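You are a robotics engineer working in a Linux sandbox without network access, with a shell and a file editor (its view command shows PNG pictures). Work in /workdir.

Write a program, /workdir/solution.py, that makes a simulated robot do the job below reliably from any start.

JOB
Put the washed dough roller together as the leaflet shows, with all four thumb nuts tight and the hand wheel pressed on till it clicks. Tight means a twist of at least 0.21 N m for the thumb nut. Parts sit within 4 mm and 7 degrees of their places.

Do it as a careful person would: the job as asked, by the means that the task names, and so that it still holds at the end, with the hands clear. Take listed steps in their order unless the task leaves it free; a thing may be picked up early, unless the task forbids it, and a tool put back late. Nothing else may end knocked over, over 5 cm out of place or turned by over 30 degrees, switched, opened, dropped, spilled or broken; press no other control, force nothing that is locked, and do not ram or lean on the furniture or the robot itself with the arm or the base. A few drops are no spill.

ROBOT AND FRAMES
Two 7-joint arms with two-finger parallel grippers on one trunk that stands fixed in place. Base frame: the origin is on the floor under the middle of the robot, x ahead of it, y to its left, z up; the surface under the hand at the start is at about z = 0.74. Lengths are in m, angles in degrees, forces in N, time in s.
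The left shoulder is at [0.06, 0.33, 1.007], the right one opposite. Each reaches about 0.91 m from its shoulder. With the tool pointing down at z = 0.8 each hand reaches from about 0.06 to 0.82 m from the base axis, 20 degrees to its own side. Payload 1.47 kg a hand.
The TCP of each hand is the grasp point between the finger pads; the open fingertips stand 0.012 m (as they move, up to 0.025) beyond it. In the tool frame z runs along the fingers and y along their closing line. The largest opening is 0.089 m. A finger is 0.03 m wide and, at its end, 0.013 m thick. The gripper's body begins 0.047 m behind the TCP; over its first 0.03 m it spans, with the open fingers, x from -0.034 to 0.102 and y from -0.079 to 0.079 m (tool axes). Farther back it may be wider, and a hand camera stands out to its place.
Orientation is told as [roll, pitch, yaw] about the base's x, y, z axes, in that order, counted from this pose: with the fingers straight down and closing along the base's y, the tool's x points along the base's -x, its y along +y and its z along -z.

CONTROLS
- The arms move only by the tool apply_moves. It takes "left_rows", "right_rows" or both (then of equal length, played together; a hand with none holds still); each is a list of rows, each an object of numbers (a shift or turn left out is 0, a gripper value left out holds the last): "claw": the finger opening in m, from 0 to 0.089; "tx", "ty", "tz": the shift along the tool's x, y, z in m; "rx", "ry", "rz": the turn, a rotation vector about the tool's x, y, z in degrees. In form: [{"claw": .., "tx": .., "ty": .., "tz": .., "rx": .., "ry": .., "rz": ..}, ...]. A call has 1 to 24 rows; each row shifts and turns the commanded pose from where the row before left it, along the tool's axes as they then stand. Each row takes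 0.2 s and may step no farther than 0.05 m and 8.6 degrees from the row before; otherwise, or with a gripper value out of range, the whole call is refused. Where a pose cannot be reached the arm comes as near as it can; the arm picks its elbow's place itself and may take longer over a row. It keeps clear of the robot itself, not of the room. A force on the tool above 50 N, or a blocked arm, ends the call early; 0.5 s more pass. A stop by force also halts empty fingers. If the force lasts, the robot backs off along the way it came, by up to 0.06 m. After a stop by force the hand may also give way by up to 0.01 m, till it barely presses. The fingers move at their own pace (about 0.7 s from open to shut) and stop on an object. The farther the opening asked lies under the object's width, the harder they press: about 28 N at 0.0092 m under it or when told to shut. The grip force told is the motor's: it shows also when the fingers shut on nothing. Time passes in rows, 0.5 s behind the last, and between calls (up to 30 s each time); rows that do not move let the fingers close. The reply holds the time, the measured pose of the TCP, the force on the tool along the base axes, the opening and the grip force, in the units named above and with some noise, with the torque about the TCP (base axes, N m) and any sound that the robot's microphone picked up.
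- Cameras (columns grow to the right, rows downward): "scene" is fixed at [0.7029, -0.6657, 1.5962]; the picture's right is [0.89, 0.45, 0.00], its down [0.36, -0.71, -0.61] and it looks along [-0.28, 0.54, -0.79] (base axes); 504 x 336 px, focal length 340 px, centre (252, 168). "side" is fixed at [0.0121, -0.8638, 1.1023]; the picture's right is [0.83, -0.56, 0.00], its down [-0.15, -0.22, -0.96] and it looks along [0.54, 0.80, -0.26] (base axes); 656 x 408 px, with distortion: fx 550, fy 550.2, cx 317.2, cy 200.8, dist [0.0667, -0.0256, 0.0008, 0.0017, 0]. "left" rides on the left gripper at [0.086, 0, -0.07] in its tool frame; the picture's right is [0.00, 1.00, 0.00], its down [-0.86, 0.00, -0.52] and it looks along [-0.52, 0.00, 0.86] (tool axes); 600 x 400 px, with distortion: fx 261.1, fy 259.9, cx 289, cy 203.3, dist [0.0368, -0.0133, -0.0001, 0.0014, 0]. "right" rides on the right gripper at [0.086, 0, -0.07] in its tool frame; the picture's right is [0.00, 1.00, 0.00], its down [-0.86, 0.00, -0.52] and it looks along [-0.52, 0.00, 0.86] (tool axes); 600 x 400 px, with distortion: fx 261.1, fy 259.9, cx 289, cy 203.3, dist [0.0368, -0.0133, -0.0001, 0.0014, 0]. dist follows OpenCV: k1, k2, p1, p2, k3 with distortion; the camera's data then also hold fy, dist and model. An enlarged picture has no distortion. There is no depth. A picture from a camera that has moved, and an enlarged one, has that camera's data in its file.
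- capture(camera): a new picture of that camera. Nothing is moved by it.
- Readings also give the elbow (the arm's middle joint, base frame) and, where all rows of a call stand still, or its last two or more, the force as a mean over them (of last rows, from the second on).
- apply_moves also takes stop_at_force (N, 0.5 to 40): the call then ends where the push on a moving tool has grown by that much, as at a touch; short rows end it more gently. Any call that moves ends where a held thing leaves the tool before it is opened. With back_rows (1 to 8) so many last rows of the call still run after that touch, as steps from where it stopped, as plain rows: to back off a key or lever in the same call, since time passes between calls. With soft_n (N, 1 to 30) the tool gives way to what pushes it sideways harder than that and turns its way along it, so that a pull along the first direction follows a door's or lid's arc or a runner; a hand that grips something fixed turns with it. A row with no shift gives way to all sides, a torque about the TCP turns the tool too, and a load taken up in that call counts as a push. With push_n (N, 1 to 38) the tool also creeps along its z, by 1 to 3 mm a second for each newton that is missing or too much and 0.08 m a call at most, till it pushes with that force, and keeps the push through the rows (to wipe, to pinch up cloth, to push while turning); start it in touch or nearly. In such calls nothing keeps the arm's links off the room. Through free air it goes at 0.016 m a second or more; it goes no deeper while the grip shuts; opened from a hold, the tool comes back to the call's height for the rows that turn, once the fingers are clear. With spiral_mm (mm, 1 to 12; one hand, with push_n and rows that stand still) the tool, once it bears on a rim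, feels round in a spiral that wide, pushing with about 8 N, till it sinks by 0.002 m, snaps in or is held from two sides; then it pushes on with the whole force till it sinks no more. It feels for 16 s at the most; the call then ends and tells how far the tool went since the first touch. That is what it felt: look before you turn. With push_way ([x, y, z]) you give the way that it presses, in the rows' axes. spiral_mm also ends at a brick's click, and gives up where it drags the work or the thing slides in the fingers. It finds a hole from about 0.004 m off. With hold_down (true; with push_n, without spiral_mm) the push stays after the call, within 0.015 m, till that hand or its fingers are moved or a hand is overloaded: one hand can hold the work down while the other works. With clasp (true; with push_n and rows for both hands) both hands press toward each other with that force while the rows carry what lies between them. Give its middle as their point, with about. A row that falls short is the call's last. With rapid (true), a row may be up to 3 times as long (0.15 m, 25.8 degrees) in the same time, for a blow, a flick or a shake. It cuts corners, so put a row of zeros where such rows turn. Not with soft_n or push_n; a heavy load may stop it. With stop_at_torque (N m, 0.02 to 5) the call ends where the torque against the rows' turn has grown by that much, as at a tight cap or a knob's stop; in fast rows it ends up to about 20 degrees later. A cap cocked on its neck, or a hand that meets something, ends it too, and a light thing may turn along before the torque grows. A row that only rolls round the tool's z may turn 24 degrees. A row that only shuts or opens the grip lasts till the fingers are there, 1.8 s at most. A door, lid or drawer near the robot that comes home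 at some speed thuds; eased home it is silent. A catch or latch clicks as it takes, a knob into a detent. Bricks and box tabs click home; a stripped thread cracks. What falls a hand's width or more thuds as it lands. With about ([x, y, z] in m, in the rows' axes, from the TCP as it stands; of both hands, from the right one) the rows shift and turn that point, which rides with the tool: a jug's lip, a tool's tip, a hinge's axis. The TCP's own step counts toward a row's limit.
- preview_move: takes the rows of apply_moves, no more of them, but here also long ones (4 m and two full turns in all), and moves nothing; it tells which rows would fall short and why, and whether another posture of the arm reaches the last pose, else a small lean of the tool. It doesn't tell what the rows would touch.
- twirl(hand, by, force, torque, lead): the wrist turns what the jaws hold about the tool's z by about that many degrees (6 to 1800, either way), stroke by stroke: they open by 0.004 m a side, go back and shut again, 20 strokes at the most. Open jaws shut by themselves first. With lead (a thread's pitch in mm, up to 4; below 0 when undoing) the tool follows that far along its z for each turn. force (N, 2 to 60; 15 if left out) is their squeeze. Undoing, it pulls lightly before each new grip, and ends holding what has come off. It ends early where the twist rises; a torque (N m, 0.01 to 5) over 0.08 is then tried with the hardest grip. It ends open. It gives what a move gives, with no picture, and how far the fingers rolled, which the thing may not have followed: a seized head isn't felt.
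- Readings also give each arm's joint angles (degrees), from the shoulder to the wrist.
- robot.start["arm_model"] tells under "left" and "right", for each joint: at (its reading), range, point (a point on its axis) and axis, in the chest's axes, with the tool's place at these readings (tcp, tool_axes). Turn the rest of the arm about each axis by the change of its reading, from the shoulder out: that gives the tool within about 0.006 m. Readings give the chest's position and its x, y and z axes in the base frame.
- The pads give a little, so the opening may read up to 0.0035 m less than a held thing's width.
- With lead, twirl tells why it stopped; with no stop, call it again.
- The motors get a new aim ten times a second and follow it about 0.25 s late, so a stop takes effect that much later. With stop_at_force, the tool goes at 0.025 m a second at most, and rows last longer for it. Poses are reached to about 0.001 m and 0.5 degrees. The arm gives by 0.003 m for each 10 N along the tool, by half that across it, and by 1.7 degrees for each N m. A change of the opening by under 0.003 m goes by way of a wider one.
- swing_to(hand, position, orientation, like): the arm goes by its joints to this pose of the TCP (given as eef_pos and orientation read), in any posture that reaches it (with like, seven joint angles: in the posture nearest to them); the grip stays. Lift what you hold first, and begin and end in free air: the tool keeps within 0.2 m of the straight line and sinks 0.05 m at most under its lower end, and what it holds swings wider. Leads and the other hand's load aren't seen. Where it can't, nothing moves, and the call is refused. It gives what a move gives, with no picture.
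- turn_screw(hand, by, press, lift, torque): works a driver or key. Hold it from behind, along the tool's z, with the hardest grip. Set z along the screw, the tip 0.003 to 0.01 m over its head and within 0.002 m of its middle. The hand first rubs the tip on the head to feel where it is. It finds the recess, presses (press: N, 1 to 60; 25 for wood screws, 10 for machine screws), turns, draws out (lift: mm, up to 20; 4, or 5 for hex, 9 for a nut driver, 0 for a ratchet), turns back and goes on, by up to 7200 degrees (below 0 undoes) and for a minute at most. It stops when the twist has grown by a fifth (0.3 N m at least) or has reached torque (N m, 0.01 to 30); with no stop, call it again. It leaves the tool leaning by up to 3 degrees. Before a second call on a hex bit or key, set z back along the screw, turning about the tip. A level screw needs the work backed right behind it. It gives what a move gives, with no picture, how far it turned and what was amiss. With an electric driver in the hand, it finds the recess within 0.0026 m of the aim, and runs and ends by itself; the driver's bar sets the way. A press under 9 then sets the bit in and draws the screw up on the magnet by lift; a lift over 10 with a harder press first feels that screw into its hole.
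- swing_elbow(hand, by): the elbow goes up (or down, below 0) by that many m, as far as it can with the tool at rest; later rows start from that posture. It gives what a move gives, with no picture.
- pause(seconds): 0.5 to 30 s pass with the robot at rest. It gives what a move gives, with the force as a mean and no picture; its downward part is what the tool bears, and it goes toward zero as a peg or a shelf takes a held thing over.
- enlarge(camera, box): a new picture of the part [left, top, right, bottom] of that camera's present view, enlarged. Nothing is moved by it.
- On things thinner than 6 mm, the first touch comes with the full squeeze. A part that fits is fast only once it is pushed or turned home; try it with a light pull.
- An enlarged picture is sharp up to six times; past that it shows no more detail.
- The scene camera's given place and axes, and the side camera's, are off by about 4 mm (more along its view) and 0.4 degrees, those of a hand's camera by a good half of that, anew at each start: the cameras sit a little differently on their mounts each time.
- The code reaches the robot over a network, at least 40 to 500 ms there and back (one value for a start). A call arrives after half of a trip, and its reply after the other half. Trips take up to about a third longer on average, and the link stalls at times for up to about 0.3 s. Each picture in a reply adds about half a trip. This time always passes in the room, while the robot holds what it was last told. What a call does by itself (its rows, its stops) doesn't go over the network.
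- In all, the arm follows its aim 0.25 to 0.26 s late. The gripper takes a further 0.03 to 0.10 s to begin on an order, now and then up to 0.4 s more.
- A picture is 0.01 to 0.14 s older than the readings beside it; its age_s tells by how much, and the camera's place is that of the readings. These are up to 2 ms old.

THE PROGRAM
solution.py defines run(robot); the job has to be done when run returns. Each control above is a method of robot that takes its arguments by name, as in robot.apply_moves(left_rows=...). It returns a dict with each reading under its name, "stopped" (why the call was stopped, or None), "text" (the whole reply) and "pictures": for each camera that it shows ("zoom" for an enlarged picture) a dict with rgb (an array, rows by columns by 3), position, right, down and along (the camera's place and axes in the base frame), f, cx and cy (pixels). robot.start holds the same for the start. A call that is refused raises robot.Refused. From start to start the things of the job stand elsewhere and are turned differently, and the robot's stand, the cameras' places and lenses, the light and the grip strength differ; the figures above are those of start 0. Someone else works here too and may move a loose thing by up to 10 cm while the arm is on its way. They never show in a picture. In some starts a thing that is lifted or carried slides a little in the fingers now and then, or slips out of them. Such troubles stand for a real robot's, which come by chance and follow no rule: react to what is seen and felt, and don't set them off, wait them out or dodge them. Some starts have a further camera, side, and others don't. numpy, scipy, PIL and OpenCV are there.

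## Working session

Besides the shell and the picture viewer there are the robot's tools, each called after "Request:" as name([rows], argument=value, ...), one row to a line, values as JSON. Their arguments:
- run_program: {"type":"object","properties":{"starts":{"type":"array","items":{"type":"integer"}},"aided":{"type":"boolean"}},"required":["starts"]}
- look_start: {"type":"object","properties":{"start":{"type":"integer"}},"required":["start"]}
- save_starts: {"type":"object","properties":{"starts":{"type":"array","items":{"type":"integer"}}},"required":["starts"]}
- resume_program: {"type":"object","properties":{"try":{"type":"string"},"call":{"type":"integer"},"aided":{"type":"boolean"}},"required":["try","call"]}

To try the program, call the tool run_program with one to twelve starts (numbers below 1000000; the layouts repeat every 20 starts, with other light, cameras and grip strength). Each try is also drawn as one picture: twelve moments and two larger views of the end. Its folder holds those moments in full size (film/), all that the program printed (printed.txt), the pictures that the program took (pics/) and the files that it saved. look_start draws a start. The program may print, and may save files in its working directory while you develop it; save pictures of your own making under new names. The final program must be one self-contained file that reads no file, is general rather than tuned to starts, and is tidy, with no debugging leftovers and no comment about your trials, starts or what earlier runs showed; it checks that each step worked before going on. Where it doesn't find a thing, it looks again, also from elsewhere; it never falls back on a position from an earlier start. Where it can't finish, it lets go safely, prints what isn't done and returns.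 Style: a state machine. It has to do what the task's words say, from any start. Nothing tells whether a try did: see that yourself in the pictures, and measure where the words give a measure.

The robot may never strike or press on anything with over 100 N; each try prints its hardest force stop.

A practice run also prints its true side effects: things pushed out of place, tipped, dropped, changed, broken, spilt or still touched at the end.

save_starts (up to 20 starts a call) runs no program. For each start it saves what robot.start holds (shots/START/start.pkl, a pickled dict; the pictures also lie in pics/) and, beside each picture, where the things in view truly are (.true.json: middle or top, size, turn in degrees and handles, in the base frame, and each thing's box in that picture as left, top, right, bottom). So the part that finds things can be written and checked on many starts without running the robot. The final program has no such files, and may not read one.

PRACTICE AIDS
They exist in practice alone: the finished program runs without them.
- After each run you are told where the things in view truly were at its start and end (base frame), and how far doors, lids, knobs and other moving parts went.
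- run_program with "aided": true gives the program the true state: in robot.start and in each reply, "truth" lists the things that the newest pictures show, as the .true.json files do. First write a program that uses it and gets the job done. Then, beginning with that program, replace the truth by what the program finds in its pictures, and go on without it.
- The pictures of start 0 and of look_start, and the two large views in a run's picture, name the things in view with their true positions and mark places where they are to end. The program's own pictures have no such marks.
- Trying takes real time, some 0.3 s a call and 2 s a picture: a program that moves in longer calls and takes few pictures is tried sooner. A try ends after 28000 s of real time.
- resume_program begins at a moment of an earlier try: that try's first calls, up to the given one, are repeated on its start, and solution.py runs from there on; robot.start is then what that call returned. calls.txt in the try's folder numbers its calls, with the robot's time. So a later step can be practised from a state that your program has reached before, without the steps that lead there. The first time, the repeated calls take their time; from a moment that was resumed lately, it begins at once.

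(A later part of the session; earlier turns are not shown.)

```bash
cd /workdir && cat src/00_head.py src/10_shapes.py src/11_parts.py src/20_arm.py
```

```text
"""Assembles the dough roller with two arms, guided by the hand cameras and by touch."""
import collections
import contextlib
import enum
import functools
import itertools
from dataclasses import dataclass

import cv2
import numpy as np
from scipy import ndimage
from scipy.spatial import ConvexHull
from scipy.spatial.transform import Rotation

X, Y, Z = np.eye(3)
SIGNS = (-1, 1)


# ------------------------------------------------------------------ poses (4 x 4 matrices)

def pose(place=(0, 0, 0), axes=None):
    result = np.eye(4)
    result[:3, 3] = place
    if axes is not None:
        result[:3, :3] = axes
    return result


def shift(x=0.0, y=0.0, z=0.0):
    return pose((x, y, z))


def rotation(vector):
    return cv2.Rodrigues(np.asarray(vector, float))[0]


def turn(axis, degrees):
    return pose(axes=rotation(axis * np.radians(degrees)))


def rotation_vector(axes):
    return Rotation.from_matrix(axes).as_rotvec()


def inverse(at):
    return pose(-at[:3, :3].T @ at[:3, 3], at[:3, :3].T)


def carry(at, points):
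    return np.asarray(points) @ at[:3, :3].T + at[:3, 3]


def moved(at, by):
    return pose(by) @ at


def nudge(at, twist):
    """The pose shifted by twist[:3] and turned about its own origin by twist[3:], in base axes."""
    return pose(at[:3, 3] + twist[:3], rotation(twist[3:]) @ at[:3, :3])


def twist_between(start, end):
    return np.r_[end[:3, 3] - start[:3, 3], rotation_vector(end[:3, :3] @ start[:3, :3].T)]


def apart(first, second):
    """Distance in m and angle in degrees between two poses."""
    twist = twist_between(first, second)
    return np.linalg.norm(twist[:3]), np.degrees(np.linalg.norm(twist[3:]))


def heading(at):
    return np.degrees(np.arctan2(at[1, 0], at[0, 0]))


def unit(vector):
    return vector / np.maximum(np.linalg.norm(vector, axis=-1, keepdims=True), 1e-12)


def turns(axis, step):
    return [turn(axis, degrees) for degrees in range(0, 360, step)]


def products(first, second):
    return [one @ other for one in first for other in second]


def wrapped(degrees):
    return (degrees + 180) % 360 - 180


POINTING_DOWN = turn(Y, 180)


def tool_pose(place, orientation):
    axes = Rotation.from_euler("xyz", orientation, degrees=True).as_matrix()
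    return pose(place, axes) @ POINTING_DOWN


def orientation_of(tool):
    return Rotation.from_matrix((tool @ POINTING_DOWN)[:3, :3]).as_euler("xyz", degrees=True).tolist()


def upright_tool(place, yaw, lean=(0, 0, 0)):
    return pose(place, rotation(lean)) @ turn(Z, yaw) @ POINTING_DOWN


def lean_and_yaw(tool):
    """Splits a tool's orientation into a lean from the vertical (a rotation vector) and a yaw in degrees."""
    axis = np.array([tool[1, 2], -tool[0, 2], 0.0])
    lean = unit(axis) * np.arctan2(np.linalg.norm(axis), -tool[2, 2])
    return lean, heading(rotation(-lean) @ -tool[:3, :3])


# ------------------------------------------------------------------ shapes

HOLE, RED, GREEN, YELLOW, BLUE, ORANGE, WOOD, PLAIN, BLACK = range(9)


class Solid:
    """A convex body: its corners, its planes (n . p + d <= 0 inside) and its edges."""

    def __init__(self, corners, colour=PLAIN):
        corners = np.array(corners, float)
        hull = ConvexHull(corners)
        self.colour = colour
        self.corners = corners[hull.vertices]
        _, first, face = np.unique(np.round(hull.equations, 5) + 0.0, axis=0,
                                   return_index=True, return_inverse=True)
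        self.planes = hull.equations[first]
        self.edges = []
        for i, neighbours in enumerate(hull.neighbors):
            for k, j in enumerate(neighbours):
                if i < j and face[i] != face[j]:
                    start, end = corners[np.delete(hull.simplices[i], k)]
                    self.edges.append((start, end, self.planes[face[i], :3], self.planes[face[j], :3]))
        self.middle, self.half = (corners.min(0) + corners.max(0)) / 2, np.ptp(corners, axis=0) / 2
        self.radius = np.linalg.norm(corners - self.middle, axis=1).max()

    def gap(self, points):
        """A lower bound on each point's distance from the body; below zero inside it."""
        return (points @ self.planes[:, :3].T + self.planes[:, 3]).max(-1)

    def skin(self, spacing):
        """Points spread over the surface."""
        axes = [middle + np.linspace(-half, half, 2 + int(2 * half / spacing))
                for middle, half in zip(self.middle, self.half)]
        grid = np.stack(np.meshgrid(*axes), -1).reshape(-1, 3)
        grid = grid[np.abs(self.gap(grid)) < spacing / 2]
        for _ in range(2):
            gaps = grid @ self.planes[:, :3].T + self.planes[:, 3]
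            grid = grid - gaps.max(1)[:, None] * self.planes[gaps.argmax(1), :3]
        return np.vstack([grid, self.corners])

    def entry(self, eye, targets):
        """How far along each line from the eye to its target the body begins (inf if it is missed)."""
        ways, to_middle = targets - eye, self.middle - eye
        result = np.full(len(ways), np.inf)
        near = (ways @ to_middle) ** 2 > (to_middle @ to_middle - self.radius ** 2) * (ways * ways).sum(1)
        if near.any():
            rate = ways[near] @ self.planes[:, :3].T
            rate[np.abs(rate) < 1e-12] = 1e-12
            crossing = -(self.planes[:, :3] @ eye + self.planes[:, 3]) / rate
            enter = np.where(rate < 0, crossing, -np.inf).max(1)
            leave = np.where(rate > 0, crossing, np.inf).min(1)
            result[near] = np.where((enter < leave) & (enter > 0), enter, np.inf)
        return result


def span(half):
    return -half, half


def box(xs, ys, zs, colour=PLAIN):
    return Solid(list(itertools.product(xs, ys, zs)), colour)


def prism(outline, top):
    return Solid([(x, y, z) for x, y in outline for z in (TABLE, top)])


def circle(axis, middle, radius, sides):
    angles = (np.arange(sides) + 0.5) * 2 * np.pi / sides
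    first, second = np.roll(axis, 1), np.roll(axis, 2)
    return middle + radius * (np.outer(np.cos(angles), first) + np.outer(np.sin(angles), second))


def lathed(axis, profile, colour=PLAIN, through=(0, 0, 0)):
    """A convex body of revolution; the profile lists (place along the axis, radius)."""
    sides = 40 if max(radius for _, radius in profile) > 0.012 else 20
    return Solid(np.vstack([circle(axis, through + axis * along, radius, sides)
                            for along, radius in profile]), colour)


class Shape:
    """A thing made of solids, with points along its edges and round the mouths of its holes."""

    def __init__(self, solids, holes=(), spacing=0.002):
        self.solids = solids
        self.corners = np.vstack([solid.corners for solid in solids])
        self.middle, self.half = (self.corners.min(0) + self.corners.max(0)) / 2, np.ptp(self.corners, axis=0) / 2
        self.holes, self.spacing = holes, spacing

    def edges(self):
        """For each point on an edge: its place, the edge's direction, the two faces' normals, and its colour."""
        rows, colours = [], []
        for solid in self.solids:
            own = []
            for start, end, first, second in solid.edges:
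                count = max(1, round(np.linalg.norm(end - start) / self.spacing))
                for share in (np.arange(count) + 0.5) / count:
                    own.append((start + share * (end - start), unit(end - start), first, second))
            own = np.array(own)
            free = np.ones(len(own), bool)
            for other, (out, back) in itertools.product(self.solids, ((2, 3), (3, 2))):
                if other is not solid:
                    free &= other.gap(own[:, 0] + 2e-4 * own[:, out] - 1e-4 * own[:, back]) > 0
            rows.extend(own[free])
            colours += [solid.colour] * free.sum()
        for axis, middle, radius in self.holes:
            for point in circle(np.abs(axis), np.array(middle), radius, 16):
                inward = unit(middle - point)
                rows.append((point, np.cross(axis, inward), axis, inward))
                colours.append(HOLE)
        return (*np.array(rows).transpose(1, 0, 2), np.array(colours))

    @property
    def points(self):
        return self.edges[0]

    def outline(self, eye):
        """The points, directions and colours of the contours and of the sharp edges that face the eye."""
        points, tangents, first, second, colours = self.edges
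        toward, sharp = unit(eye - points), (first * second).sum(1) < 0.6
        first, second = (toward * first).sum(1), (toward * second).sum(1)
        shown = (first * second < 0) | (sharp & (first > 0) & (second > 0))
        shown &= (colours != HOLE) | (first > 0.2)
        return points[shown], tangents[shown], colours[shown]

    def entry(self, eye, targets):
        return np.min([solid.entry(eye, targets) for solid in self.solids], 0)


# ------------------------------------------------------------------ the hand

CAMERA_MOUNT = shift(0.0858, 0, -0.07) @ turn(Y, -31.1) @ turn(Z, 90)
WIDEST = 0.089


def fingertip(opening):
    """How far the fingertips stand beyond the TCP: they swing on an arc."""
    return np.sqrt(0.055 ** 2 - (opening / 2 - 0.009) ** 2) - 0.030


@functools.lru_cache(maxsize=None)
def hand_shape(opening_mm):
    """The hand in the tool frame: two fingers, their two links, the housing, then the rest up to the wrist."""
    pad, tip = opening_mm / 2000, fingertip(opening_mm / 1000)
    solids = [box(span(0.015), (j * pad, j * (pad + 0.013)), (tip - 0.042, tip)) for j in SIGNS]
    link = [(pad, tip - 0.042), (pad + 0.016, tip - 0.042), (pad + 0.032, tip - 0.060),
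            (pad + 0.026, tip - 0.070), (0.3 * pad + 0.012, -0.050)]
    solids += [Solid([(x, j * y, z) for x in span(0.014) for y, z in link]) for j in SIGNS]
    housing = [(i * x, j * 0.052, z) for i in SIGNS for j in SIGNS for x, z in ((0.026, -0.047), (0.039, -0.155))]
    camera = carry(CAMERA_MOUNT, list(itertools.product(span(0.014), span(0.014), (-0.026, 0.002))))
    strut = [(x, y, z + dz) for x, z in ((0.035, -0.125), (0.085, -0.092)) for y in span(0.006) for dz in span(0.006)]
    solids += [Solid(housing), box(span(0.008), span(0.087), (-0.095, -0.045)),
               box((-0.058, -0.030), span(0.018), (-0.123, -0.083)), Solid(camera), Solid(strut),
               lathed(Z, [(-0.155, 0.048), (-0.19, 0.048), (-0.21, 0.075), (-0.31, 0.075)])]
    return Shape(solids)


def hand_at(opening):
    return hand_shape(round(1000 * opening))


@functools.lru_cache(maxsize=64)
def hand_skin(*hands):
    """Points on the fingers, and points on the rest, of a hand that goes through these openings."""
    fingers = [solid.skin(0.004) for hand in hands for solid in hand.solids[:2]]
    rest = [solid.skin(0.007) for hand in hands for solid in hand.solids[2:4]]
    rest += [solid.skin(0.007) for solid in hands[0].solids[4:-1]] + [hands[0].solids[-1].skin(0.016)]
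    return np.vstack(fingers), np.vstack(rest)


# ------------------------------------------------------------------ the parts
# When a part is fitted, its x runs along the rollers, toward the hand wheel, and its z is up.

TABLE, BOARD_TOP = 0.740, 0.749
PLATE_TOP = 0.012
FRAME_X, ROD_Y, ROD_TOP = 0.085, 0.036, 0.162
PEG_X, PEG_Y, PEG_SHOULDER, PEG_TOP = 0.050, 0.054, 0.064, 0.074
FRAME_HEIGHT, SLOT_FLOOR, SLOT_HALF = 0.1226, 0.032, 0.009


def base_shape():
    solids = [box(span(0.110), span(0.070), (0, PLATE_TOP), RED)]
    for i, j in itertools.product(SIGNS, SIGNS):
        rod, peg = (i * FRAME_X, j * ROD_Y, 0), (i * PEG_X, j * PEG_Y, 0)
        solids += [lathed(Z, [(PLATE_TOP, 0.004), (ROD_TOP - 0.005, 0.004), (ROD_TOP, 0.002)], through=rod),
                   lathed(Z, [(PLATE_TOP, 0.007), (PEG_SHOULDER, 0.007)], through=peg),
                   lathed(Z, [(PEG_SHOULDER, 0.0035), (PEG_TOP - 0.003, 0.0035), (PEG_TOP, 0.002)], through=peg)]
    return Shape(solids, spacing=0.004)


def frame_shape():
    cheek = [(SLOT_HALF, SLOT_FLOOR), (0.048, SLOT_FLOOR), (0.048, FRAME_HEIGHT),
             (SLOT_HALF + 0.004, FRAME_HEIGHT), (SLOT_HALF, FRAME_HEIGHT - 0.004)]
    solids = [box(span(0.010), span(0.048), (0, SLOT_FLOOR))]
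    solids += [Solid([(x, j * y, z) for x in span(0.010) for y, z in cheek]) for j in SIGNS]
    return Shape(solids, [(Z, (0, j * ROD_Y, FRAME_HEIGHT), 0.005) for j in SIGNS], spacing=0.003)


def roller_shape(colour, with_stub):
    solids = [lathed(X, [(-0.068, 0.020), (0.068, 0.020)], colour)]
    solids += [lathed(X, [(i * 0.068, 0.008), (i * 0.097, 0.008)]) for i in SIGNS]
    if with_stub:
        solids.append(lathed(X, [(0.097, 0.006), (0.114, 0.006), (0.1175, 0.0035)]))
    return Shape(solids, spacing=0.003)


def block_shape(height, colour):
    half = height / 2
    core = [(x, j * y, k * z) for x in span(0.011) for j in SIGNS for k in SIGNS
            for y, z in ((0.008, half - 0.0035), (0.0055, half))]
    flange = [(0.0136, half - 0.0033), (0.0128, half - 0.0033), (0.011, half - 0.0063)]
    flanges = [[(i * x, y, k * z) for x, z in flange for y in span(0.014) for k in SIGNS] for i in SIGNS]
    return Shape([Solid(corners, colour) for corners in (core, *flanges)], spacing=0.0015)


def feed_table_shape():
    solids = [box(span(0.066), span(0.029), (0, 0.009), GREEN)]
    solids += [box((i * 0.060, i * 0.066), span(0.029), (0.009, 0.0255), GREEN) for i in SIGNS]
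    return Shape(solids, [(Z, (i * PEG_X, 0, 0.009), 0.0045) for i in SIGNS], spacing=0.003)


def bar_shape():
    return Shape([box(span(0.010), span(0.048), span(0.005))],
                 [(k * Z, (0, j * ROD_Y, k * 0.005), 0.005) for j in SIGNS for k in SIGNS])


def nut_shape():
    return Shape([lathed(Z, [(0.005, 0.0147), (0.015, 0.0147)], BLACK), lathed(Z, [(0, 0.009), (0.005, 0.009)], BLACK)],
                 [(Z, (0, 0, 0.015), 0.0045), (-Z, (0, 0, 0), 0.0045)])


def wheel_shape():
    return Shape([lathed(X, [(-0.0062, 0.026), (0.007, 0.026)], BLACK),
                  lathed(X, [(-0.0183, 0.011), (-0.0062, 0.011)], BLACK),
                  lathed(X, [(0.007, 0.0055), (0.031, 0.0055), (0.033, 0.004)], RED, through=(0, 0, 0.017))])


@dataclass(eq=False)
class Grip:
    """The tool's pose on a part, the width between the pads, and how little this grip is liked."""
    at: np.ndarray
    width: float
    cost: float = 0.0

    @functools.lru_cache(maxsize=4096)
    def fouls(self, shape, opening):
        """Whether the hand, opened that far, would be in the way of the part itself."""
        points = carry(inverse(self.at), shape.points)
        return any(solid.gap(points).min() < 0.001 for solid in hand_at(opening).solids[:6])


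def pinch(middle, across, width, depths, tilts, cost=0.0, down=-Z):
    """Grips that close along `across`, tilted from `down`, with the fingertips some depth past `middle`."""
    grips = []
    for (rank, depth), tilt, side in itertools.product(enumerate(depths), tilts, SIGNS):
        along = rotation(across * np.radians(tilt)) @ down
        axes = np.array([np.cross(side * across, along), side * across, along]).T
        at = pose(np.array(middle) + (depth - fingertip(width)) * along, axes)
        grips.append(Grip(at, width, cost + 0.6 * rank + min(abs(tilt), 60) / 40))
    return grips


@dataclass(eq=False)
class Kind:
    """A kind of part: the turns that leave it the same, the ways it can lie (the usual one first), its grips.

    Small parts are found as a patch of their colour, of radius `patch`; the others by their outline.
    """
    name: str
    shape: Shape
    symmetries: list
    rests: list
    grips: list
    patch: float = 0.0

    def core(self):
        """The middle of what has the part's main colour."""
        solids = self.shape.solids
        return Shape([solid for solid in solids if solid.colour == solids[0].colour]).middle

    def bulk(self):
        """The room that the part may take up while it is not known which way it faces."""
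        middle, half = self.core, self.shape.half
        radius = np.linalg.norm((self.shape.corners - middle)[:, :2], axis=1).max() + 0.002
        return Shape([lathed(Z, [(-half[2], radius), (half[2] + 0.003, radius)], through=middle)])

    def orientations(self):
        """Two batches of orientations, unlike in looks, to start a fit from: those of rest, then all others."""
        alike = [UPRIGHT] if self is WHEEL else self.symmetries
        anyhow = [pose(axes=axes) for axes in Rotation.random(2500, random_state=0).as_matrix()]
        batches, taken = [], np.zeros((1, 16))
        for batch in (products(turns(Z, 30), self.rests), anyhow):
            batches.append([])
            for turned in batch:
                if (taken @ turned.ravel()).max() < 2 + 2 * np.cos(np.radians(26)):
                    batches[-1].append(turned)
                    taken = np.vstack([taken, *((turned @ same).ravel() for same in alike)])
        return batches


SLIGHT, STEEP = (0, -10, 10, -20, 20), (0, -10, 10, -20, 20, -30, 30, -45, 45, -60, 60)
ASLANT = (-30, 30, -45, 45, -60, 60)
UPRIGHT, ON_SIDE, ON_END, OVERTURNED = np.eye(4), turn(X, 90), turn(Y, -90), turn(X, 180)
HALF_TURNS = turns(Z, 180)
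FLIPS = products(HALF_TURNS, turns(X, 180))
ROLLER_GRIPS = [grip for x in (0, -0.012, 0.012, -0.024, 0.024)
                for grip in pinch((x, 0, 0), Y, 0.040, (0.014, 0.009), SLIGHT, cost=abs(x) * 50)]


def block_kind(name, height, colour):
    """A bearing block; the costlier grips serve to take it up where it lies on its side or end."""
    grips = pinch(0 * Z, X, 0.028, (0.004, 0.001, -0.002), STEEP) + pinch(0 * Z, Y, 0.028, (0.003, 0.0), STEEP, 1.0)
    for across, width, down in ((X, 0.028, Y), (Y, 0.028, X), (Z, height, X), (Z, height, Y)):
        grips += pinch(0 * Z, across, width, (0.003,), (0, 15), 1.5, down)
    return Kind(name, block_shape(height, colour), FLIPS, [UPRIGHT, ON_SIDE, ON_END], grips, 0.014)


BASE = Kind("base", base_shape(), HALF_TURNS, [UPRIGHT], [])
FRAME = Kind("side frame", frame_shape(), HALF_TURNS, [UPRIGHT, ON_END, ON_SIDE],
             pinch((0, 0.025, 0.095), X, 0.020, (0.010, 0.002), STEEP)
             + pinch((0, 0.0285, 0.085), Y, 0.039, (0.001, -0.003), ASLANT, cost=2.0))
STEEL_ROLLER = Kind("steel roller", roller_shape(PLAIN, True), turns(X, 15), [UPRIGHT], ROLLER_GRIPS)
WOODEN_ROLLER = Kind("wooden roller", roller_shape(ORANGE, False), products(HALF_TURNS, turns(X, 15)), [UPRIGHT],
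                     ROLLER_GRIPS)
GAP_BLOCK = block_kind("gap block", 0.032, YELLOW)
TOP_BLOCK = block_kind("top block", 0.026, BLUE)
FEED_TABLE = Kind("feed table", feed_table_shape(), HALF_TURNS, [UPRIGHT, ON_SIDE, OVERTURNED],
                  [grip for y in (-0.014, 0.014, -0.019, 0.019)
                   for grip in pinch((0.063, y, 0.018), X, 0.006, (0.005, 0.002), STEEP, cost=abs(y) * 50)]
                  + pinch((0, 0, 0.0045), Y, 0.058, (0.002,), SLIGHT, cost=1.5))
BAR = Kind("top bar", bar_shape(), FLIPS, [UPRIGHT, ON_END], pinch((0, 0, 0), X, 0.020, (0.003, 0.001), STEEP))
NUT = Kind("thumb nut", nut_shape(), turns(Z, 15), [UPRIGHT, OVERTURNED, ON_SIDE],
           pinch((0, 0, 0.010), Y, 0.030, (0.0065, 0.0045), (0,))
           + pinch((0, 0, 0.010), Y, 0.030, (0.0035, 0.0005), (10, 20, 30, 45), cost=1.0), 0.015)
WHEEL = Kind("hand wheel", wheel_shape(), turns(X, 15), [UPRIGHT, ON_END],
             pinch((0.009, 0, 0), Y, 0.052, (0.011, 0.008), STEEP) + pinch((0.003, 0, 0), Y, 0.052, (0.007,), STEEP), 0.022)


@dataclass(eq=False)
class Step:
    """A part's seat on the base, and the way out of it.

    Coming in along that way, the part first meets something at `entry` and slides on easily up to `short`.
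    """
    kind: Kind
    seat: np.ndarray
    entry: float
    short: float = 0.0
    out: tuple = (0, 0, 1)


THREAD_LENGTH, THREAD_PITCH = 0.0075, 0.00125
LEAFLET = [
    *(Step(FRAME, shift(i * FRAME_X, 0, 0.014), 0.148) for i in SIGNS),
    Step(STEEL_ROLLER, shift(0, 0, 0.054), 0.091),
    *(Step(GAP_BLOCK, shift(i * FRAME_X, 0, 0.078), 0.075) for i in SIGNS),
    *(Step(FEED_TABLE, shift(0, j * PEG_Y, PEG_SHOULDER + 0.0005), 0.0095) for j in SIGNS),
    Step(WOODEN_ROLLER, shift(0, 0, 0.1015), 0.043),
    *(Step(TOP_BLOCK, shift(i * FRAME_X, 0, 0.1226), 0.0275) for i in SIGNS),
    *(Step(BAR, shift(i * FRAME_X, 0, 0.142), 0.025) for i in SIGNS),
    *(Step(NUT, shift(i * FRAME_X, j * ROD_Y, 0.147), 0.015, THREAD_LENGTH) for i in SIGNS for j in SIGNS),
    Step(WHEEL, shift(0.118, 0, 0.054), 0.0185, 0.005, (1, 0, 0)),
]


# ------------------------------------------------------------------ arms

class Trouble(Exception):
    """A step did not work out; the state machine decides what follows."""


class Dropped(Trouble):
    """The held part has left the fingers."""


class Arm:
    """One arm: where it is, where it can go, and the calls that move it."""

    def __init__(self, robot, side):
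        self.robot, self.side = robot, side
        self.sign = 1 if side == "left" else -1
        model = robot.start["arm_model"][side]
        chest, along = np.array(robot.start["chest position"]), np.array(model["tool_axes"][2])
        points, tcp = chest + model["point"], chest + model["tcp"]
        self.joints = list(zip(points, unit(np.array(model["axis"])), model["at"]))
        self.limits, self.first_tool = np.transpose(model["range"]), pose(tcp, np.transpose(model["tool_axes"]))
        self.shoulder = points[1]
        self.length = np.linalg.norm(points[3] - points[1]) + np.linalg.norm(points[4] - points[3])
        self.wrist_behind = (tcp - points[5]) @ along
        self.wrist_aside = np.linalg.norm(tcp - points[5] - self.wrist_behind * along)
        self.shunned, self.heard = [], ""
        self.read(robot.start)
        self.camera = Camera(self)

    def read(self, reply):
        self.reply = reply
        self.heard += reply.get("heard") or ""
        self.now = tool_pose(reply[self.side + "_eef_pos"], reply[self.side + "_orientation"])
        self.width = reply[self.side + "_width"]
        self.force = np.array(reply.get(self.side + "_mean force", reply[self.side + "_wrist_force"]))
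        self.angles = np.array(reply[self.side + "_joint angles"], float)
        self.roll = self.sign * self.angles[6]

    def tool_at(self, angles):
        """The tool's pose at these joint angles, and the twist that each joint gives it there."""
        at, hinges = np.eye(4), []
        for (point, axis, first), angle in zip(self.joints, angles):
            hinges.append((carry(at, point), at[:3, :3] @ axis))
            at = at @ pose(point) @ turn(axis, angle - first) @ pose(-point)
        at, (points, axes) = at @ self.first_tool, np.swapaxes(hinges, 0, 1)
        return at, np.c_[np.cross(axes, at[:3, 3] - points), axes].T

    def posture(self, tool, like=None):
        """Joint angles for the pose, with the elbow at its highest or as in `like`; None if there are none."""
        angles = (-self.sign * self.bearing(tool), 0, 0, 100, 0, 80, self.sign * self.roll_for(tool)) if like is None else like
        for _ in range(25):
            at, rates = self.tool_at(angles)
            error, rates[:, 2] = twist_between(at, tool), 0
            if np.abs(error).max() < 0.001:
                return angles if (self.limits[0] < angles).all() and (angles < self.limits[1]).all() else None
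            angles = angles + np.clip(np.degrees(np.linalg.lstsq(rates, error, rcond=1e-3)[0]), -20, 20)
        return None

    def bearing(self, tool):
        return np.degrees(np.arctan2(tool[1, 3] - self.shoulder[1], tool[0, 3] - self.shoulder[0]))

    def roll_for(self, tool):
        """About where the last joint stands at this pose, in degrees from its middle, counted like a yaw."""
        return wrapped(lean_and_yaw(tool)[1] - self.bearing(tool) - 180)

    def slack(self, tool):
        """How much longer the arm is than this pose needs."""
        to_hand = tool[:3, 3] - self.wrist_behind * tool[:3, 2] - self.shoulder
        along = to_hand @ tool[:3, 2]
        stretch = np.hypot(np.linalg.norm(to_hand - along * tool[:3, 2]) - self.wrist_aside, along)
        return min(self.length - stretch, stretch - 0.12)

    def strain(self, tool):
        """How little the arm likes this pose; infinite if it is out of reach or has failed before."""
        slack = self.slack(tool)
        roll = abs(self.roll_for(tool)) if slack > 0.012 else np.inf
        if roll > 145 or any((np.array(apart(tool, other)) < (0.012, 12)).all() for other in self.shunned):
            return np.inf
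        return (roll / 145) ** 4 + max(0.0, 0.05 - slack) * 30

    def pulled_in(self, tool):
        """The pose, drawn level toward the shoulder as far as it takes to reach it."""
        way = (self.shoulder - tool[:3, 3]) * (1, 1, 0)
        for _ in range(60):
            if self.slack(tool) > 0.01 or way @ way < 0.1:
                break
            tool = moved(tool, 0.005 * unit(way))
        return tool

    def between(self, start, goal, step, degrees=8.0):
        """Poses from start to goal, turning the way round that the last joint allows."""
        (lean, yaw), (goal_lean, goal_yaw) = lean_and_yaw(start), lean_and_yaw(goal)
        roll = self.roll_for(start)
        if apart(start, self.now)[1] < 5:
            roll = self.roll + wrapped(roll - self.roll)
        spin = wrapped(goal_yaw - yaw)
        if abs(spin) > 10:
            spin = self.roll_for(goal) - roll + self.bearing(goal) - self.bearing(start)
        way = goal[:3, 3] - start[:3, 3]
        angle = np.hypot(spin, np.degrees(np.linalg.norm(goal_lean - lean)))
        count = max(1, int(np.ceil(max(np.linalg.norm(way) / step, angle / degrees) - 1e-6)))
        return [upright_tool(start[:3, 3] + share * way, yaw + share * spin, lean + share * (goal_lean - lean))
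                for share in np.arange(1, count + 1) / count]

    def line(self, start, goal):
        """Poses on the straightest way from start to goal that stays in reach."""
        return [self.pulled_in(at) for at in self.between(start, goal, 0.03)[:-1]] + [goal]

    def sweep(self, start, goal):
        """Poses on the way by the joints from start to goal; none if there is no such way close to the line."""
        first, last = self.posture(start, self.angles), self.posture(goal)
        if first is None or last is None:
            return []
        poses = [self.tool_at(angles)[0] for angles in np.linspace(first, last, 3 + int(np.abs(last - first).max() / 4))]
        places = np.array(poses)[:, :3, 3]
        stray = np.linalg.norm(places - np.linspace(places[0], places[-1], len(places)), axis=1).max()
        return poses if stray < 0.17 and places[:, 2].min() > min(start[2, 3], goal[2, 3]) - 0.04 else []

    def rows_through(self, goals, step, degrees=8.0):
        poses = [self.now]
        for goal in goals:
            poses += self.between(poses[-1], goal, step, degrees)
        changes = [inverse(first) @ second for first, second in zip(poses, poses[1:])]
        return [dict(zip(("tx", "ty", "tz", "rx", "ry", "rz"),
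                         np.r_[change[:3, 3], np.degrees(rotation_vector(change[:3, :3]))].tolist()))
                for change in changes]

    def can_reach(self, *goals):
        """Asks the robot whether the hand can come down to each of the goals in turn."""
        poses = []
        for goal in goals:
            over = self.pulled_in(moved(goal, (TABLE + 0.24 - goal[2, 3]) * Z))
            poses += [over, goal, over]
        rows = self.rows_through(poses[:-1], 0.4, 90)
        return "fall short" not in self.robot.preview_move(**{self.side + "_rows": rows})["text"]

    def play(self, rows, **options):
        """Sends rows; returns why they were stopped, or None."""
        for first in range(0, len(rows), 24):
            self.read(self.robot.apply_moves(**{self.side + "_rows": rows[first:first + 24]}, **options))
            if self.reply["stopped"]:
                break
        return self.reply["stopped"]

    def move(self, *goals, step=0.04, claw=None, **options):
        """Goes through the goals in straight lines and comes to rest; returns why it was stopped, or None."""
        rows = self.rows_through(goals, step)
        if claw is not None:
            rows[0]["claw"] = float(claw)
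        return self.play(rows + [{"tx": 0.0}] * 2, **options)

    def swing(self, goal):
        """Crosses free air by the joints, which leaves the elbow high and off the walls; else in a line."""
        if self.sweep(self.now, goal):
            with contextlib.suppress(self.robot.Refused):
                self.read(self.robot.swing_to(hand=self.side, position=goal[:3, 3].tolist(),
                                              orientation=orientation_of(goal), like=np.array(self.posture(goal)).tolist()))
                return self.reply["stopped"]
        return self.move(*self.line(self.now, goal))

    def settle(self, goal, within=0.0007, along=Z):
        """Corrects the aim until the measured pose is the goal; along one way it need not be as exact."""
        for _ in range(4):
            error = self.now[:3, 3] - goal[:3, 3]
            distance = np.linalg.norm(error - 0.5 * (error @ along) * along)
            if distance < within and apart(self.now, goal)[1] < 0.6:
                break
            gain = 1.0 if distance > 0.0015 else 0.7
            if self.move(nudge(self.now, gain * twist_between(self.now, goal))):
                break

    def fingers(self, opening):
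        self.play([{"claw": float(opening)}])
```

```bash
cd /workdir && cat src/30_camera.py src/32_fit.py src/34_find.py
```

```text
# ------------------------------------------------------------------ cameras

# For each colour: the angle of (log red / green, log blue / green), its tolerance,
# and the strengths at which the colour sets in and is full.
HUES = {RED: (1, 20, 0.16, 0.32), GREEN: (-147, 22, 0.2, 0.36), YELLOW: (-80, 11, 0.34, 0.50),
        BLUE: (126, 18, 0.2, 0.34), ORANGE: (-53, 12, 0.28, 0.40), WOOD: (-58, 18, 0.11, 0.19)}
SLOPE_UNIT = 1 / 8192


def ramp(values, low, high):
    return np.clip((values - low) / (high - low), 0, 1)


def chroma_of(shade):
    return shade[..., [0, 2]] - shade[..., 1:2]


class Camera:
    """A hand camera, with its colour cast and the mount that calibration finds for it."""

    def __init__(self, arm):
        self.arm, self.mount, self.offsets = arm, CAMERA_MOUNT, []
        picture = arm.robot.start["pictures"][arm.side]
        shade = cv2.blur(np.log(picture["rgb"].astype(np.float32) + 10), (5, 5))[::4, ::4]
        chromas = chroma_of(shade[shade.min(2) > np.log(70)])
        self.cast = np.zeros(2, np.float32)
        for radius in (0.3, 0.25, 0.2, 0.15, 0.12, 0.1):
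            near = np.linalg.norm(chromas - self.cast, axis=1) < radius
            self.cast = np.median(chromas[near], axis=0) if near.any() else self.cast
        self.first = View(self, picture)

    def take(self, around=None):
        """A new view; enlarged if there are points (base frame) that it should be filled with."""
        robot, side = self.arm.robot, self.arm.side
        if around is not None:
            pixels = self.first.pixels(carry(inverse(self.arm.now @ self.mount), around))
            limit = self.first.size
            half = np.clip(np.ptp(pixels, axis=0) / limit, 0.25, 1).max() * limit / 2
            middle = np.clip((pixels.min(0) + pixels.max(0)) / 2, half, limit - half)
            if half[0] < 0.4 * limit[0]:
                frame = [int(value) for value in np.r_[middle - half, middle + half]]
                return View(self, robot.enlarge(camera=side, box=frame)["pictures"]["zoom"])
        return View(self, robot.capture(camera=side)["pictures"][side])


class View:
    """One picture without distortion, and where it was taken from."""

    def __init__(self, camera, picture):
        self.camera = camera
        self.focal = np.array([picture["f"], picture.get("fy") or picture["f"]])
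        self.centre = np.array([picture["cx"], picture["cy"]]) + (-0.25, -0.5)
        self.rgb = picture["rgb"]
        self.size = np.array(self.rgb.shape[1::-1])
        self.matrix = np.vstack([np.c_[np.diag(self.focal), self.centre], Z])
        if picture.get("dist") is not None:
            sources, _ = cv2.initUndistortRectifyMap(self.matrix, np.array(picture["dist"], float), None, self.matrix,
                                                     self.size.tolist(), cv2.CV_32FC2)
            self.rgb = cv2.remap(self.rgb, sources, None, cv2.INTER_CUBIC, borderMode=cv2.BORDER_REPLICATE)
        left, _, right = np.linalg.svd(np.array([picture["right"], picture["down"], picture["along"]]).T)
        given = pose(picture["position"], left @ right) @ inverse(CAMERA_MOUNT)
        camera.offsets.append(twist_between(given, camera.arm.now))
        self.tool = nudge(given, np.median(camera.offsets, axis=0))
        self.hand = hand_at(camera.arm.width), self.tool
        self.likenesses = {}

    @property
    def eye(self):
        return self.tool @ self.camera.mount

    def pixels(self, seen):
        return seen[..., :2] / np.maximum(seen[..., 2:], 0.005) * self.focal + self.centre

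    def project(self, points):
        return self.pixels(carry(inverse(self.eye), points))

    def rays(self, pixels):
        ahead = (np.reshape(pixels, (-1, 2)) - self.centre) / self.focal
        return unit(np.c_[ahead, np.ones(len(ahead))] @ self.eye[:3, :3].T)

    def inside(self, pixels, border=0):
        return ((pixels >= border) & (pixels <= self.size - 1 - border)).all(-1)

    def covered(self, solids, at, margin):
        """The pixels that the posed solids take up."""
        mask, into = np.zeros(self.size[::-1], np.uint8), inverse(self.eye) @ at
        for solid in solids:
            seen = carry(into, solid.corners)
            if seen[:, 2].max() > 0.02:
                cv2.fillConvexPoly(mask, cv2.convexHull(self.pixels(seen).astype(np.int32)), 1)
        return cv2.dilate(mask, np.ones((2 * margin + 1,) * 2, np.uint8)) > 0

    def free(self):
        """Where the picture is not taken up by the hand."""
        return ~self.covered(self.hand[0].solids[:5], self.tool, 3)

    def shade(self):
        return cv2.GaussianBlur(np.log(self.rgb.astype(np.float32) + 20), (0, 0), 0.6)

    def slopes(self):
        shade = self.shade()
        return [cv2.Scharr(shade, -1, dx, 1 - dx, scale=1 / 32 / SLOPE_UNIT).astype(np.int16) for dx in (1, 0)]

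    def likeness(self, colour):
        """How much each pixel looks like the colour, from 0 to 255."""
        if colour not in self.likenesses:
            smooth = cv2.GaussianBlur(self.rgb.astype(np.float32), (0, 0), 0.7)
            red, green, blue = cv2.split(np.log(smooth + 10))
            strength, angle = cv2.cartToPolar(red - green - self.camera.cast[0], blue - green - self.camera.cast[1],
                                              angleInDegrees=True)
            light = functools.reduce(np.maximum, cv2.split(smooth))
            light /= np.percentile(light[::4, ::4][self.free[::4, ::4]], 75)
            if colour in HUES:
                hue, tolerance, faint, full = HUES[colour]
                result = ramp(np.abs(wrapped(angle - hue)), 1.5 * tolerance, 0.7 * tolerance) * ramp(strength, faint, full)
                result *= ramp(light, 0.4, 0.6) if colour == WOOD else 1
            elif colour == BLACK:
                result = ramp(light, 0.85, 0.40) * ramp(strength, 0.36, 0.22)
            else:
                result = ramp(light, 0.25, 0.45) * ramp(strength, 0.20, 0.11)
            self.likenesses[colour] = (255 * result).astype(np.uint8)
        return self.likenesses[colour]


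def looking_at(point, yaw, distance, tilt=0.0, ahead=15.0, aside=0.0):
    """The tool pose whose camera has the point so many degrees ahead of and aside from its axis.

    At tilt 0 the tool is upright; a positive tilt makes the camera look more level.
    """
    eye = upright_tool(0 * Z, yaw) @ turn(Y, -tilt) @ CAMERA_MOUNT
    way = (eye @ turn(X, ahead) @ turn(Y, aside))[:3, 2]
    return pose(point - distance * way, eye[:3, :3]) @ inverse(CAMERA_MOUNT)


# ------------------------------------------------------------------ fitting shapes to the edges in pictures

def sample(image, pixels):
    return cv2.remap(image, pixels, None, cv2.INTER_LINEAR, borderMode=cv2.BORDER_REPLICATE).astype(np.float32)


def in_sight(eye, points, blockers):
    """Which of the points no blocker, a (shape, pose), hides from the eye."""
    result = np.ones(len(points), bool)
    lengths = np.linalg.norm(points - eye, axis=1)
    ways = (points - eye) / lengths[:, None]
    for shape, at in blockers:
        middle = carry(at, shape.middle) - eye
        along = np.clip(ways @ middle, 0, lengths)
        near = result & (middle @ middle - 2 * along * (ways @ middle) + along ** 2 < shape.half @ shape.half)
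        if near.any():
            into = inverse(at)
            result[near] = shape.entry(carry(into, eye), carry(into, points[near])) > 1 - 0.0012 / lengths[near]
    return result


class Marks:
    """Points on the edges of a posed shape that a view shows, and the picture's edges found across each."""

    def __init__(self, view, shape, at, blockers, reach, most):
        eye = view.eye
        points, tangents, colours = shape.outline(carry(inverse(at), eye[:3, 3]))
        points, tangents = carry(at, points), tangents @ at[:3, :3].T
        seen = carry(inverse(eye), points)
        chosen = np.flatnonzero((seen[:, 2] > 0.02) & view.inside(view.pixels(seen), 6))
        chosen = chosen[::1 + len(chosen) // most]
        chosen = chosen[in_sight(eye[:3, 3], points[chosen], [view.hand, (shape, at), *blockers])]
        self.view, self.count = view, len(chosen)
        if self.count < 8:
            return
        points, seen = points[chosen], seen[chosen]
        self.pixels = view.pixels(seen)
        step = view.project(points + 1e-4 * tangents[chosen]) - self.pixels
        self.scale = view.focal[0] / np.median(seen[:, 2])
        self.weights = np.minimum(np.linalg.norm(step, axis=1) * 1.5e4 / self.scale, 1)
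        self.normals = unit(step) @ [[0, 1], [-1, 0]]
        pull = np.c_[self.normals, -(self.normals * seen[:, :2]).sum(1) / seen[:, 2]] * view.focal[0] / seen[:, 2:]
        self.mount_rates = -np.c_[pull, np.cross(seen, pull)]
        pull = pull @ eye[:3, :3].T
        self.rates = np.c_[pull, np.cross(points - at[:3, 3], pull)]
        self.noise = np.hypot(0.35, 0.00025 * self.scale)
        self.half = int(np.clip(reach * self.scale, 3, 90)) + 2
        self.read_across(colours[chosen])

    def read_across(self, colours):
        view, steps = self.view, np.arange(-self.half, self.half + 1)
        places = (self.pixels[:, None] + steps[:, None] * self.normals[:, None]).astype(np.float32)
        by_x, by_y = (sample(slope, places) for slope in view.slopes)
        x, y = self.normals.T[:, :, None, None].astype(np.float32) * SLOPE_UNIT
        across, along = (np.sqrt(np.einsum("ijk,ijk->ij", slope, slope))
                         for slope in (by_x * x + by_y * y, by_y * x - by_x * y))
        strength = np.maximum(across - 0.8 * along - 0.008, 0)
        evidence = strength / (strength + 0.035)
        for colour in set(colours) - {HOLE, PLAIN}:
            rows = colours == colour
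            tinted = ndimage.maximum_filter1d(sample(view.likeness(colour), places[rows]), 5) / 255
            evidence[rows] *= 0.3 + 0.7 * tinted
        before, here, after = across[:, :-2], across[:, 1:-1], across[:, 2:]
        self.peaks = evidence[:, 1:-1] * ((here >= before) & (here > after))
        bend = np.minimum(before - 2 * here + after, -1e-6)
        self.places = steps[1:-1] + np.clip(0.5 * (before - after) / bend, -1, 1)

    def match(self, expected, blur):
        """For each mark, the likeliest edge near where it is expected: its place, and how much it counts."""
        width = np.hypot(self.noise * 1.6, blur * self.scale)
        likely = self.peaks * np.exp(-0.5 * ((self.places - expected[:, None]) / width) ** 2)
        best = np.arange(self.count), likely.argmax(1)
        return self.places[best], likely[best] * self.weights

    def scores(self, twists, blur):
        """How well the edges would be met after each of the twists."""
        width = np.hypot(0.8, blur * self.scale)
        offsets = np.arange(-int(2.5 * width), int(2.5 * width) + 1)
        rows = slice(None, None, 1 + self.count // 90)
        table = np.exp(ndimage.grey_dilation(np.log(self.peaks[rows] + 1e-4), structure=-0.5 * (offsets[None] / width) ** 2))
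        table = (table - 0.7 * table.mean(1, keepdims=True)) * self.weights[rows, None]
        columns = (twists @ self.rates[rows].T + self.half - 0.5).astype(int).clip(0, table.shape[1] - 1)
        return table.take(columns + table.shape[1] * np.arange(len(table))).mean(1) * self.count


def marks_in(views, shape, at, blockers, reach, most=260):
    found = [Marks(view, shape, at, blockers, reach, most) for view in views]
    return [marks for marks in found if marks.count >= 8]


def freedom(shifts, degrees, axes=np.eye(3), lever=(0, 0, 0)):
    """How far a pose may be off along and about each of the axes, as a map from unit noise to twists.

    The lever leads from the point that it turns about to its origin.
    """
    result = np.kron(np.eye(2), axes) * np.r_[np.ones(3) * shifts, np.radians(np.ones(3) * degrees)]
    result[:3] += np.cross(result[3:].T, lever).T
    return result


@dataclass
class Fit:
    """A pose, the share of the shape's edges that the pictures show there, and how many were looked for."""
    at: np.ndarray
    support: float = 0.0
    count: int = 0


def search(shape, start, views, blockers, loose, most=260, draws=1200):
    """A rough fit: the pose, within the freedom, that meets the most edges."""
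    at_middle = loose[:3] + np.cross(loose[3:].T, start[:3, :3] @ shape.middle).T
    reach = np.linalg.norm(at_middle, 2) + np.linalg.norm(loose[3:], 2) * np.linalg.norm(shape.half) * 0.6
    marks = marks_in(views, shape, start, blockers, 1.6 * reach, most)
    if not marks:
        return Fit(start)
    chance, best = np.random.default_rng(0), np.zeros((1, 6))
    for share, count in ((1.0, draws), (0.35, draws // 20), (0.15, draws // 20)):
        twists = np.repeat(best, count, axis=0)
        twists = np.vstack([best, twists + share * chance.uniform(-1.3, 1.3, twists.shape) @ loose.T])
        scores = sum(each.scores(twists, 0.17 * reach * share ** 0.5) for each in marks)
        best = twists[np.argsort(-scores)[:8]]
    count = sum(each.count for each in marks)
    return Fit(nudge(start, best[0]), scores.max() / count, count)


def fit(shape, start, views, blockers, loose, wide=True):
    """Fits a shape to the views, from a start that is off by about the freedom `loose` at most."""
    at = search(shape, start, views, blockers, loose).at if wide else start
    for blurs in ((0.0012, 0.001, 0.0008, 0.0006), (0.0005, 0.0003, 0.0)):
        marks = marks_in(views, shape, at, blockers, 0.003)
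        if not marks:
            return Fit(start)
        gone, change = np.linalg.pinv(loose) @ twist_between(start, at), np.zeros(6)
        for blur in blurs:
            normal, pulls = np.eye(6), -gone
            for each in marks:
                rates = each.rates @ loose
                places, weights = each.match(rates @ change, blur)
                weighted = rates.T * weights / (2 * each.noise ** 2)
                normal, pulls = normal + weighted @ rates, pulls + weighted @ places
            change = np.linalg.solve(normal, pulls)
        at = nudge(at, loose @ change)
    met = sum(each.match(each.rates @ loose @ change, 0)[1].sum() for each in marks)
    return Fit(at, met / sum(each.weights.sum() for each in marks), sum(each.count for each in marks))


def best_of(fits):
    return max(fits, key=lambda found: found.support)


def steady_or_shifted(shape, start, view, blockers, narrow, wide):
    """The fit within the narrow freedom, unless the view clearly shows the shape elsewhere within the wide one."""
    steady, shifted = fit(shape, start, [view], blockers, narrow, wide=False), fit(shape, start, [view], blockers, wide)
    return shifted if shifted.support > 1.2 * steady.support + 0.03 else steady


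def calibrate(things, freedoms, views, blurs):
    """Adjusts the camera mounts together with the poses of the things."""
    cameras = list(dict.fromkeys(view.camera for view in views))
    mount_loose = freedom(0.003, 0.3)
    size = 6 * (len(cameras) + len(things))
    for blur in blurs:
        normal, pulls = np.eye(size), np.zeros(size)
        for k, camera in enumerate(cameras):
            gone = twist_between(np.eye(4), inverse(CAMERA_MOUNT) @ camera.mount)
            pulls[6 * k:6 * k + 6] = -np.linalg.solve(mount_loose, gone)
        for k, (thing, loose) in enumerate(zip(things, freedoms), len(cameras)):
            blockers = [other.body for other in things if other is not thing]
            for marks in marks_in(views, *thing.body, blockers, 0.001 + 2.5 * blur):
                index = np.r_[6 * cameras.index(marks.view.camera) + np.arange(6), 6 * k + np.arange(6)]
                rates = np.c_[marks.mount_rates @ mount_loose, marks.rates @ loose]
                places, weights = marks.match(np.zeros(marks.count), blur)
                weighted = rates.T * weights / (2 * marks.noise ** 2)
                normal[np.ix_(index, index)] += weighted @ rates
                pulls[index] += weighted @ places
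        changes = np.linalg.solve(normal, pulls).reshape(-1, 6)
        for camera, change in zip(cameras, changes):
            camera.mount = camera.mount @ nudge(np.eye(4), mount_loose @ change)
        for thing, loose, change in zip(things, freedoms, changes[len(cameras):]):
            thing.at = nudge(thing.at, loose @ change)


# ------------------------------------------------------------------ finding things in a set of views

class Chart:
    """A grid over a stretch of the table, onto which the views are laid at a chosen height."""

    def __init__(self, views, low, high, cell, known=()):
        self.views, self.low, self.cell = views, np.array(low), cell
        self.size = tuple(((np.array(high) - low) / cell).astype(int).tolist())
        self.masks = [255 * view.free.astype(np.uint8) for view in views]
        self.hide(known)

    def hide(self, bodies):
        """Leaves out the pixels that these (shape, pose) take up."""
        for (view, mask), (shape, at) in itertools.product(zip(self.views, self.masks), bodies):
            mask[view.covered(shape.solids, at, 1)] = 0

    def places(self, cells):
        return self.low + np.asarray(cells) * self.cell

    def blend(self, height, image_of, then=np.float32):
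        """The mean over the views of image_of(view), laid onto the grid; and the weight behind it."""
        total, weight = 0, 1e-3
        x, y = np.meshgrid(*(np.float32(self.low[k] + np.arange(self.size[k]) * self.cell) for k in (0, 1)))
        plane = np.array([[self.cell, 0, self.low[0]], [0, self.cell, self.low[1]], [0, 0, height]])
        flags = cv2.INTER_LINEAR | cv2.WARP_INVERSE_MAP
        for view, mask in zip(self.views, self.masks):
            eye = view.eye
            warp = view.matrix @ eye[:3, :3].T @ (plane - np.outer(eye[:3, 3], Z))
            over_x, over_y, over_z = eye[:3, 3].tolist()
            slant = cv2.magnitude(x - over_x, y - over_y) / max(over_z - float(height), 0.01)
            share = cv2.warpPerspective(mask, warp, self.size, flags=flags) * ramp(slant, 1.5, 0.4) / 255
            laid = cv2.warpPerspective(image_of(view), warp, self.size, flags=flags, borderMode=cv2.BORDER_REPLICATE)
            total, weight = total + np.atleast_3d(then(laid)) * share[..., None], weight + share
        return (total / np.maximum(weight, 0.25)[..., None]).squeeze(), weight

    def colour(self, colour, height):
        return self.blend(height, lambda view: view.likeness(colour))[0] / 255

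    def edges(self, height):
        """The edges at that height, as the cosine and sine of twice their direction, times their strength."""
        def directions(shade):
            by_x, by_y = (cv2.Scharr(shade, -1, dx, 1 - dx, scale=1 / 32) for dx in (1, 0))
            xx, xy, yy = (cv2.transform(product, np.ones((1, 3))) for product in (by_x ** 2, by_x * by_y, by_y ** 2))
            return np.dstack([yy - xx, -2 * xy]) / (xx + yy + 0.06 ** 2)[..., None]
        return cv2.GaussianBlur(self.blend(height, View.shade, directions)[0], (0, 0), 0.8)

    def peaks(self, scores, spacing, count, least):
        tops = np.argwhere((scores == ndimage.maximum_filter(scores, int(2 * spacing / self.cell) + 1)) & (scores > least))
        return tops[np.argsort(-scores[tuple(tops.T)])[:count]]

    def patches(self, mask, close, least_width):
        """The outlines of the mask's patches, with small gaps closed and narrow pieces left out."""
        for operation, size in ((cv2.MORPH_CLOSE, close), (cv2.MORPH_OPEN, least_width)):
            disc = cv2.getStructuringElement(cv2.MORPH_ELLIPSE, (int(size / self.cell) | 1,) * 2)
            mask = cv2.morphologyEx(mask.astype(np.uint8), operation, disc)
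        outlines = cv2.findContours(mask, cv2.RETR_EXTERNAL, cv2.CHAIN_APPROX_SIMPLE)[0]
        return [outline for outline in outlines if cv2.contourArea(outline) * self.cell ** 2 > least_width ** 2 / 2]


def filtered(image, kernel):
    return cv2.filter2D(image, -1, kernel.astype(np.float32), borderType=cv2.BORDER_CONSTANT)


def standing(shape, turned, ground):
    """The pose, over the origin, in which the shape rests on the ground."""
    return moved(turned, (ground - carry(turned, shape.corners)[:, 2].min()) * Z)


def outline_guesses(chart, shape, resting, yaws, count):
    """Poses where the shape's outline from above meets edges and has the right colour inside."""
    colour = shape.solids[0].colour
    points, tangents, _ = shape.outline(carry(inverse(resting), carry(resting, shape.middle) + Z))
    points, tangents = carry(resting, points), tangents @ resting[:3, :3].T
    level = np.abs(tangents[:, 2]) < 0.7
    heights = points[level, 2]
    height = heights[np.argmax((np.abs(heights - heights[:, None]) < 0.003).sum(1))]
    chosen = level & (np.abs(points[:, 2] - height) < 0.008)
    points, angles = points[chosen], 2 * np.arctan2(tangents[chosen, 1], tangents[chosen, 0])
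    faces = [carry(resting, solid.corners) for solid in shape.solids if solid.colour == colour]
    faces = [face for face in faces if face[:, 2].max() > height - 0.008]
    edges, tint = chart.edges(height), chart.colour(colour, height)
    half = int(np.linalg.norm(points[:, :2], axis=1).max() / chart.cell) + 2
    top, best = np.zeros_like(tint), np.zeros_like(tint)
    for yaw in yaws:
        kernels, spin = np.zeros((3, 2 * half + 1, 2 * half + 1), np.float32), turn(Z, yaw)
        column, row = (carry(spin, points)[:, :2] / chart.cell + half).round().astype(int).T
        for kernel, wave in zip(kernels, (np.cos, np.sin)):
            np.add.at(kernel, (row, column), wave(angles + 2 * np.radians(yaw)) / len(points))
        for face in faces:
            corners = (carry(spin, face)[:, :2] / chart.cell + half).round().astype(np.int32)
            cv2.fillConvexPoly(kernels[2], cv2.convexHull(corners), 1)
        met = filtered(edges[..., 0], kernels[0]) + filtered(edges[..., 1], kernels[1])
        scores = met * filtered(tint, kernels[2] / kernels[2].sum())
        best[scores > top], top = yaw, np.maximum(scores, top)
    return [shift(*chart.places((column, row))) @ turn(Z, best[row, column]) @ resting
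            for row, column in chart.peaks(top, 0.02, count, 0.07)]


def patch_guesses(chart, colour, radius, heights, count):
    """The middles of patches of the colour that are about that large and stand alone, each with its score."""
    half = int(2 * radius / chart.cell)
    distance = np.hypot(*np.mgrid[-half:half + 1, -half:half + 1]) * chart.cell / radius
    inner, outer = (part / part.sum() for part in (distance < 0.8, (distance > 1.4) & (distance < 1.9)))
    scores = []
    for height in heights:
        tint = chart.colour(colour, height)
        around = filtered(tint, outer)
        scores.append(filtered(tint, inner) - around - np.sqrt(np.abs(filtered(tint ** 2, outer) - around ** 2)))
    best, top = np.argmax(scores, 0), np.max(scores, 0)
    return [(np.r_[chart.places((column, row)), heights[best[row, column]]], top[row, column])
            for row, column in chart.peaks(top, 1.2 * radius, count, 0.12)]


def triangulated(views):
    """The places of the features that are seen in two of the views."""
    sift = cv2.SIFT_create(contrastThreshold=0.03)
    features = []
    for view in views:
        keys, looks = sift.detectAndCompute(cv2.cvtColor(view.rgb, cv2.COLOR_RGB2GRAY), view.free.astype(np.uint8))
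        if len(keys) > 1:
            features.append((view.eye[:3, 3], view.rays([key.pt for key in keys]), looks))
    points = [np.zeros((0, 3))]
    for (eye, rays, looks), (other_eye, other_rays, other_looks) in itertools.combinations(features, 2):
        pairs = np.array([(best.queryIdx, best.trainIdx) for best, second in cv2.BFMatcher().knnMatch(looks, other_looks, 2)
                          if best.distance < 0.75 * second.distance], int).reshape(-1, 2)
        first, second = rays[pairs[:, 0]], other_rays[pairs[:, 1]]
        normal = np.cross(first, second)
        sine = np.linalg.norm(normal, axis=1) + 1e-9
        depth = (np.cross(other_eye - eye, second) * normal).sum(1) / sine ** 2
        meet = (sine > 0.15) & (np.abs(normal @ (other_eye - eye)) < 0.002 * sine) & (depth > 0.1)
        points.append((eye + first * depth[:, None])[meet])
    return np.vstack(points)


def find_leaflet(views):
    """A wedge that holds the leaning leaflet, in a list; the list is empty if no such sheet shows."""
    points = triangulated(views)
    points = points[(points[:, 2] > TABLE + 0.015) & (points[:, 2] < TABLE + 0.4)]
    if len(points) < 60:
        return []
    first, second, third = points[np.random.default_rng(0).integers(len(points), size=(3, 500))]
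    normals = unit(np.cross(second - first, third - first))
    on = np.abs(points @ normals.T - (normals * first).sum(1)) < 0.004
    on &= (np.abs(normals[:, 2]) < 0.9) & (np.linalg.norm(normals, axis=1) > 0.5)
    points = points[on[:, on.sum(0).argmax()]]
    if len(points) < 60:
        return []
    middle = points.mean(0)
    normal = np.linalg.svd(points - middle, full_matrices=False)[2][2]
    across = unit(np.cross(Z, normal))
    up = np.cross(normal, across)
    sides = np.percentile((points - middle) @ across, (2, 98)) + span(0.04)
    face = [middle + side * across + (height - middle[2]) * up / up[2]
            for side in sides for height in (TABLE, np.percentile(points[:, 2], 99) + 0.06)]
    return [Solid(face + [(x + 0.02, y, TABLE) for x, y, _ in face])]
```

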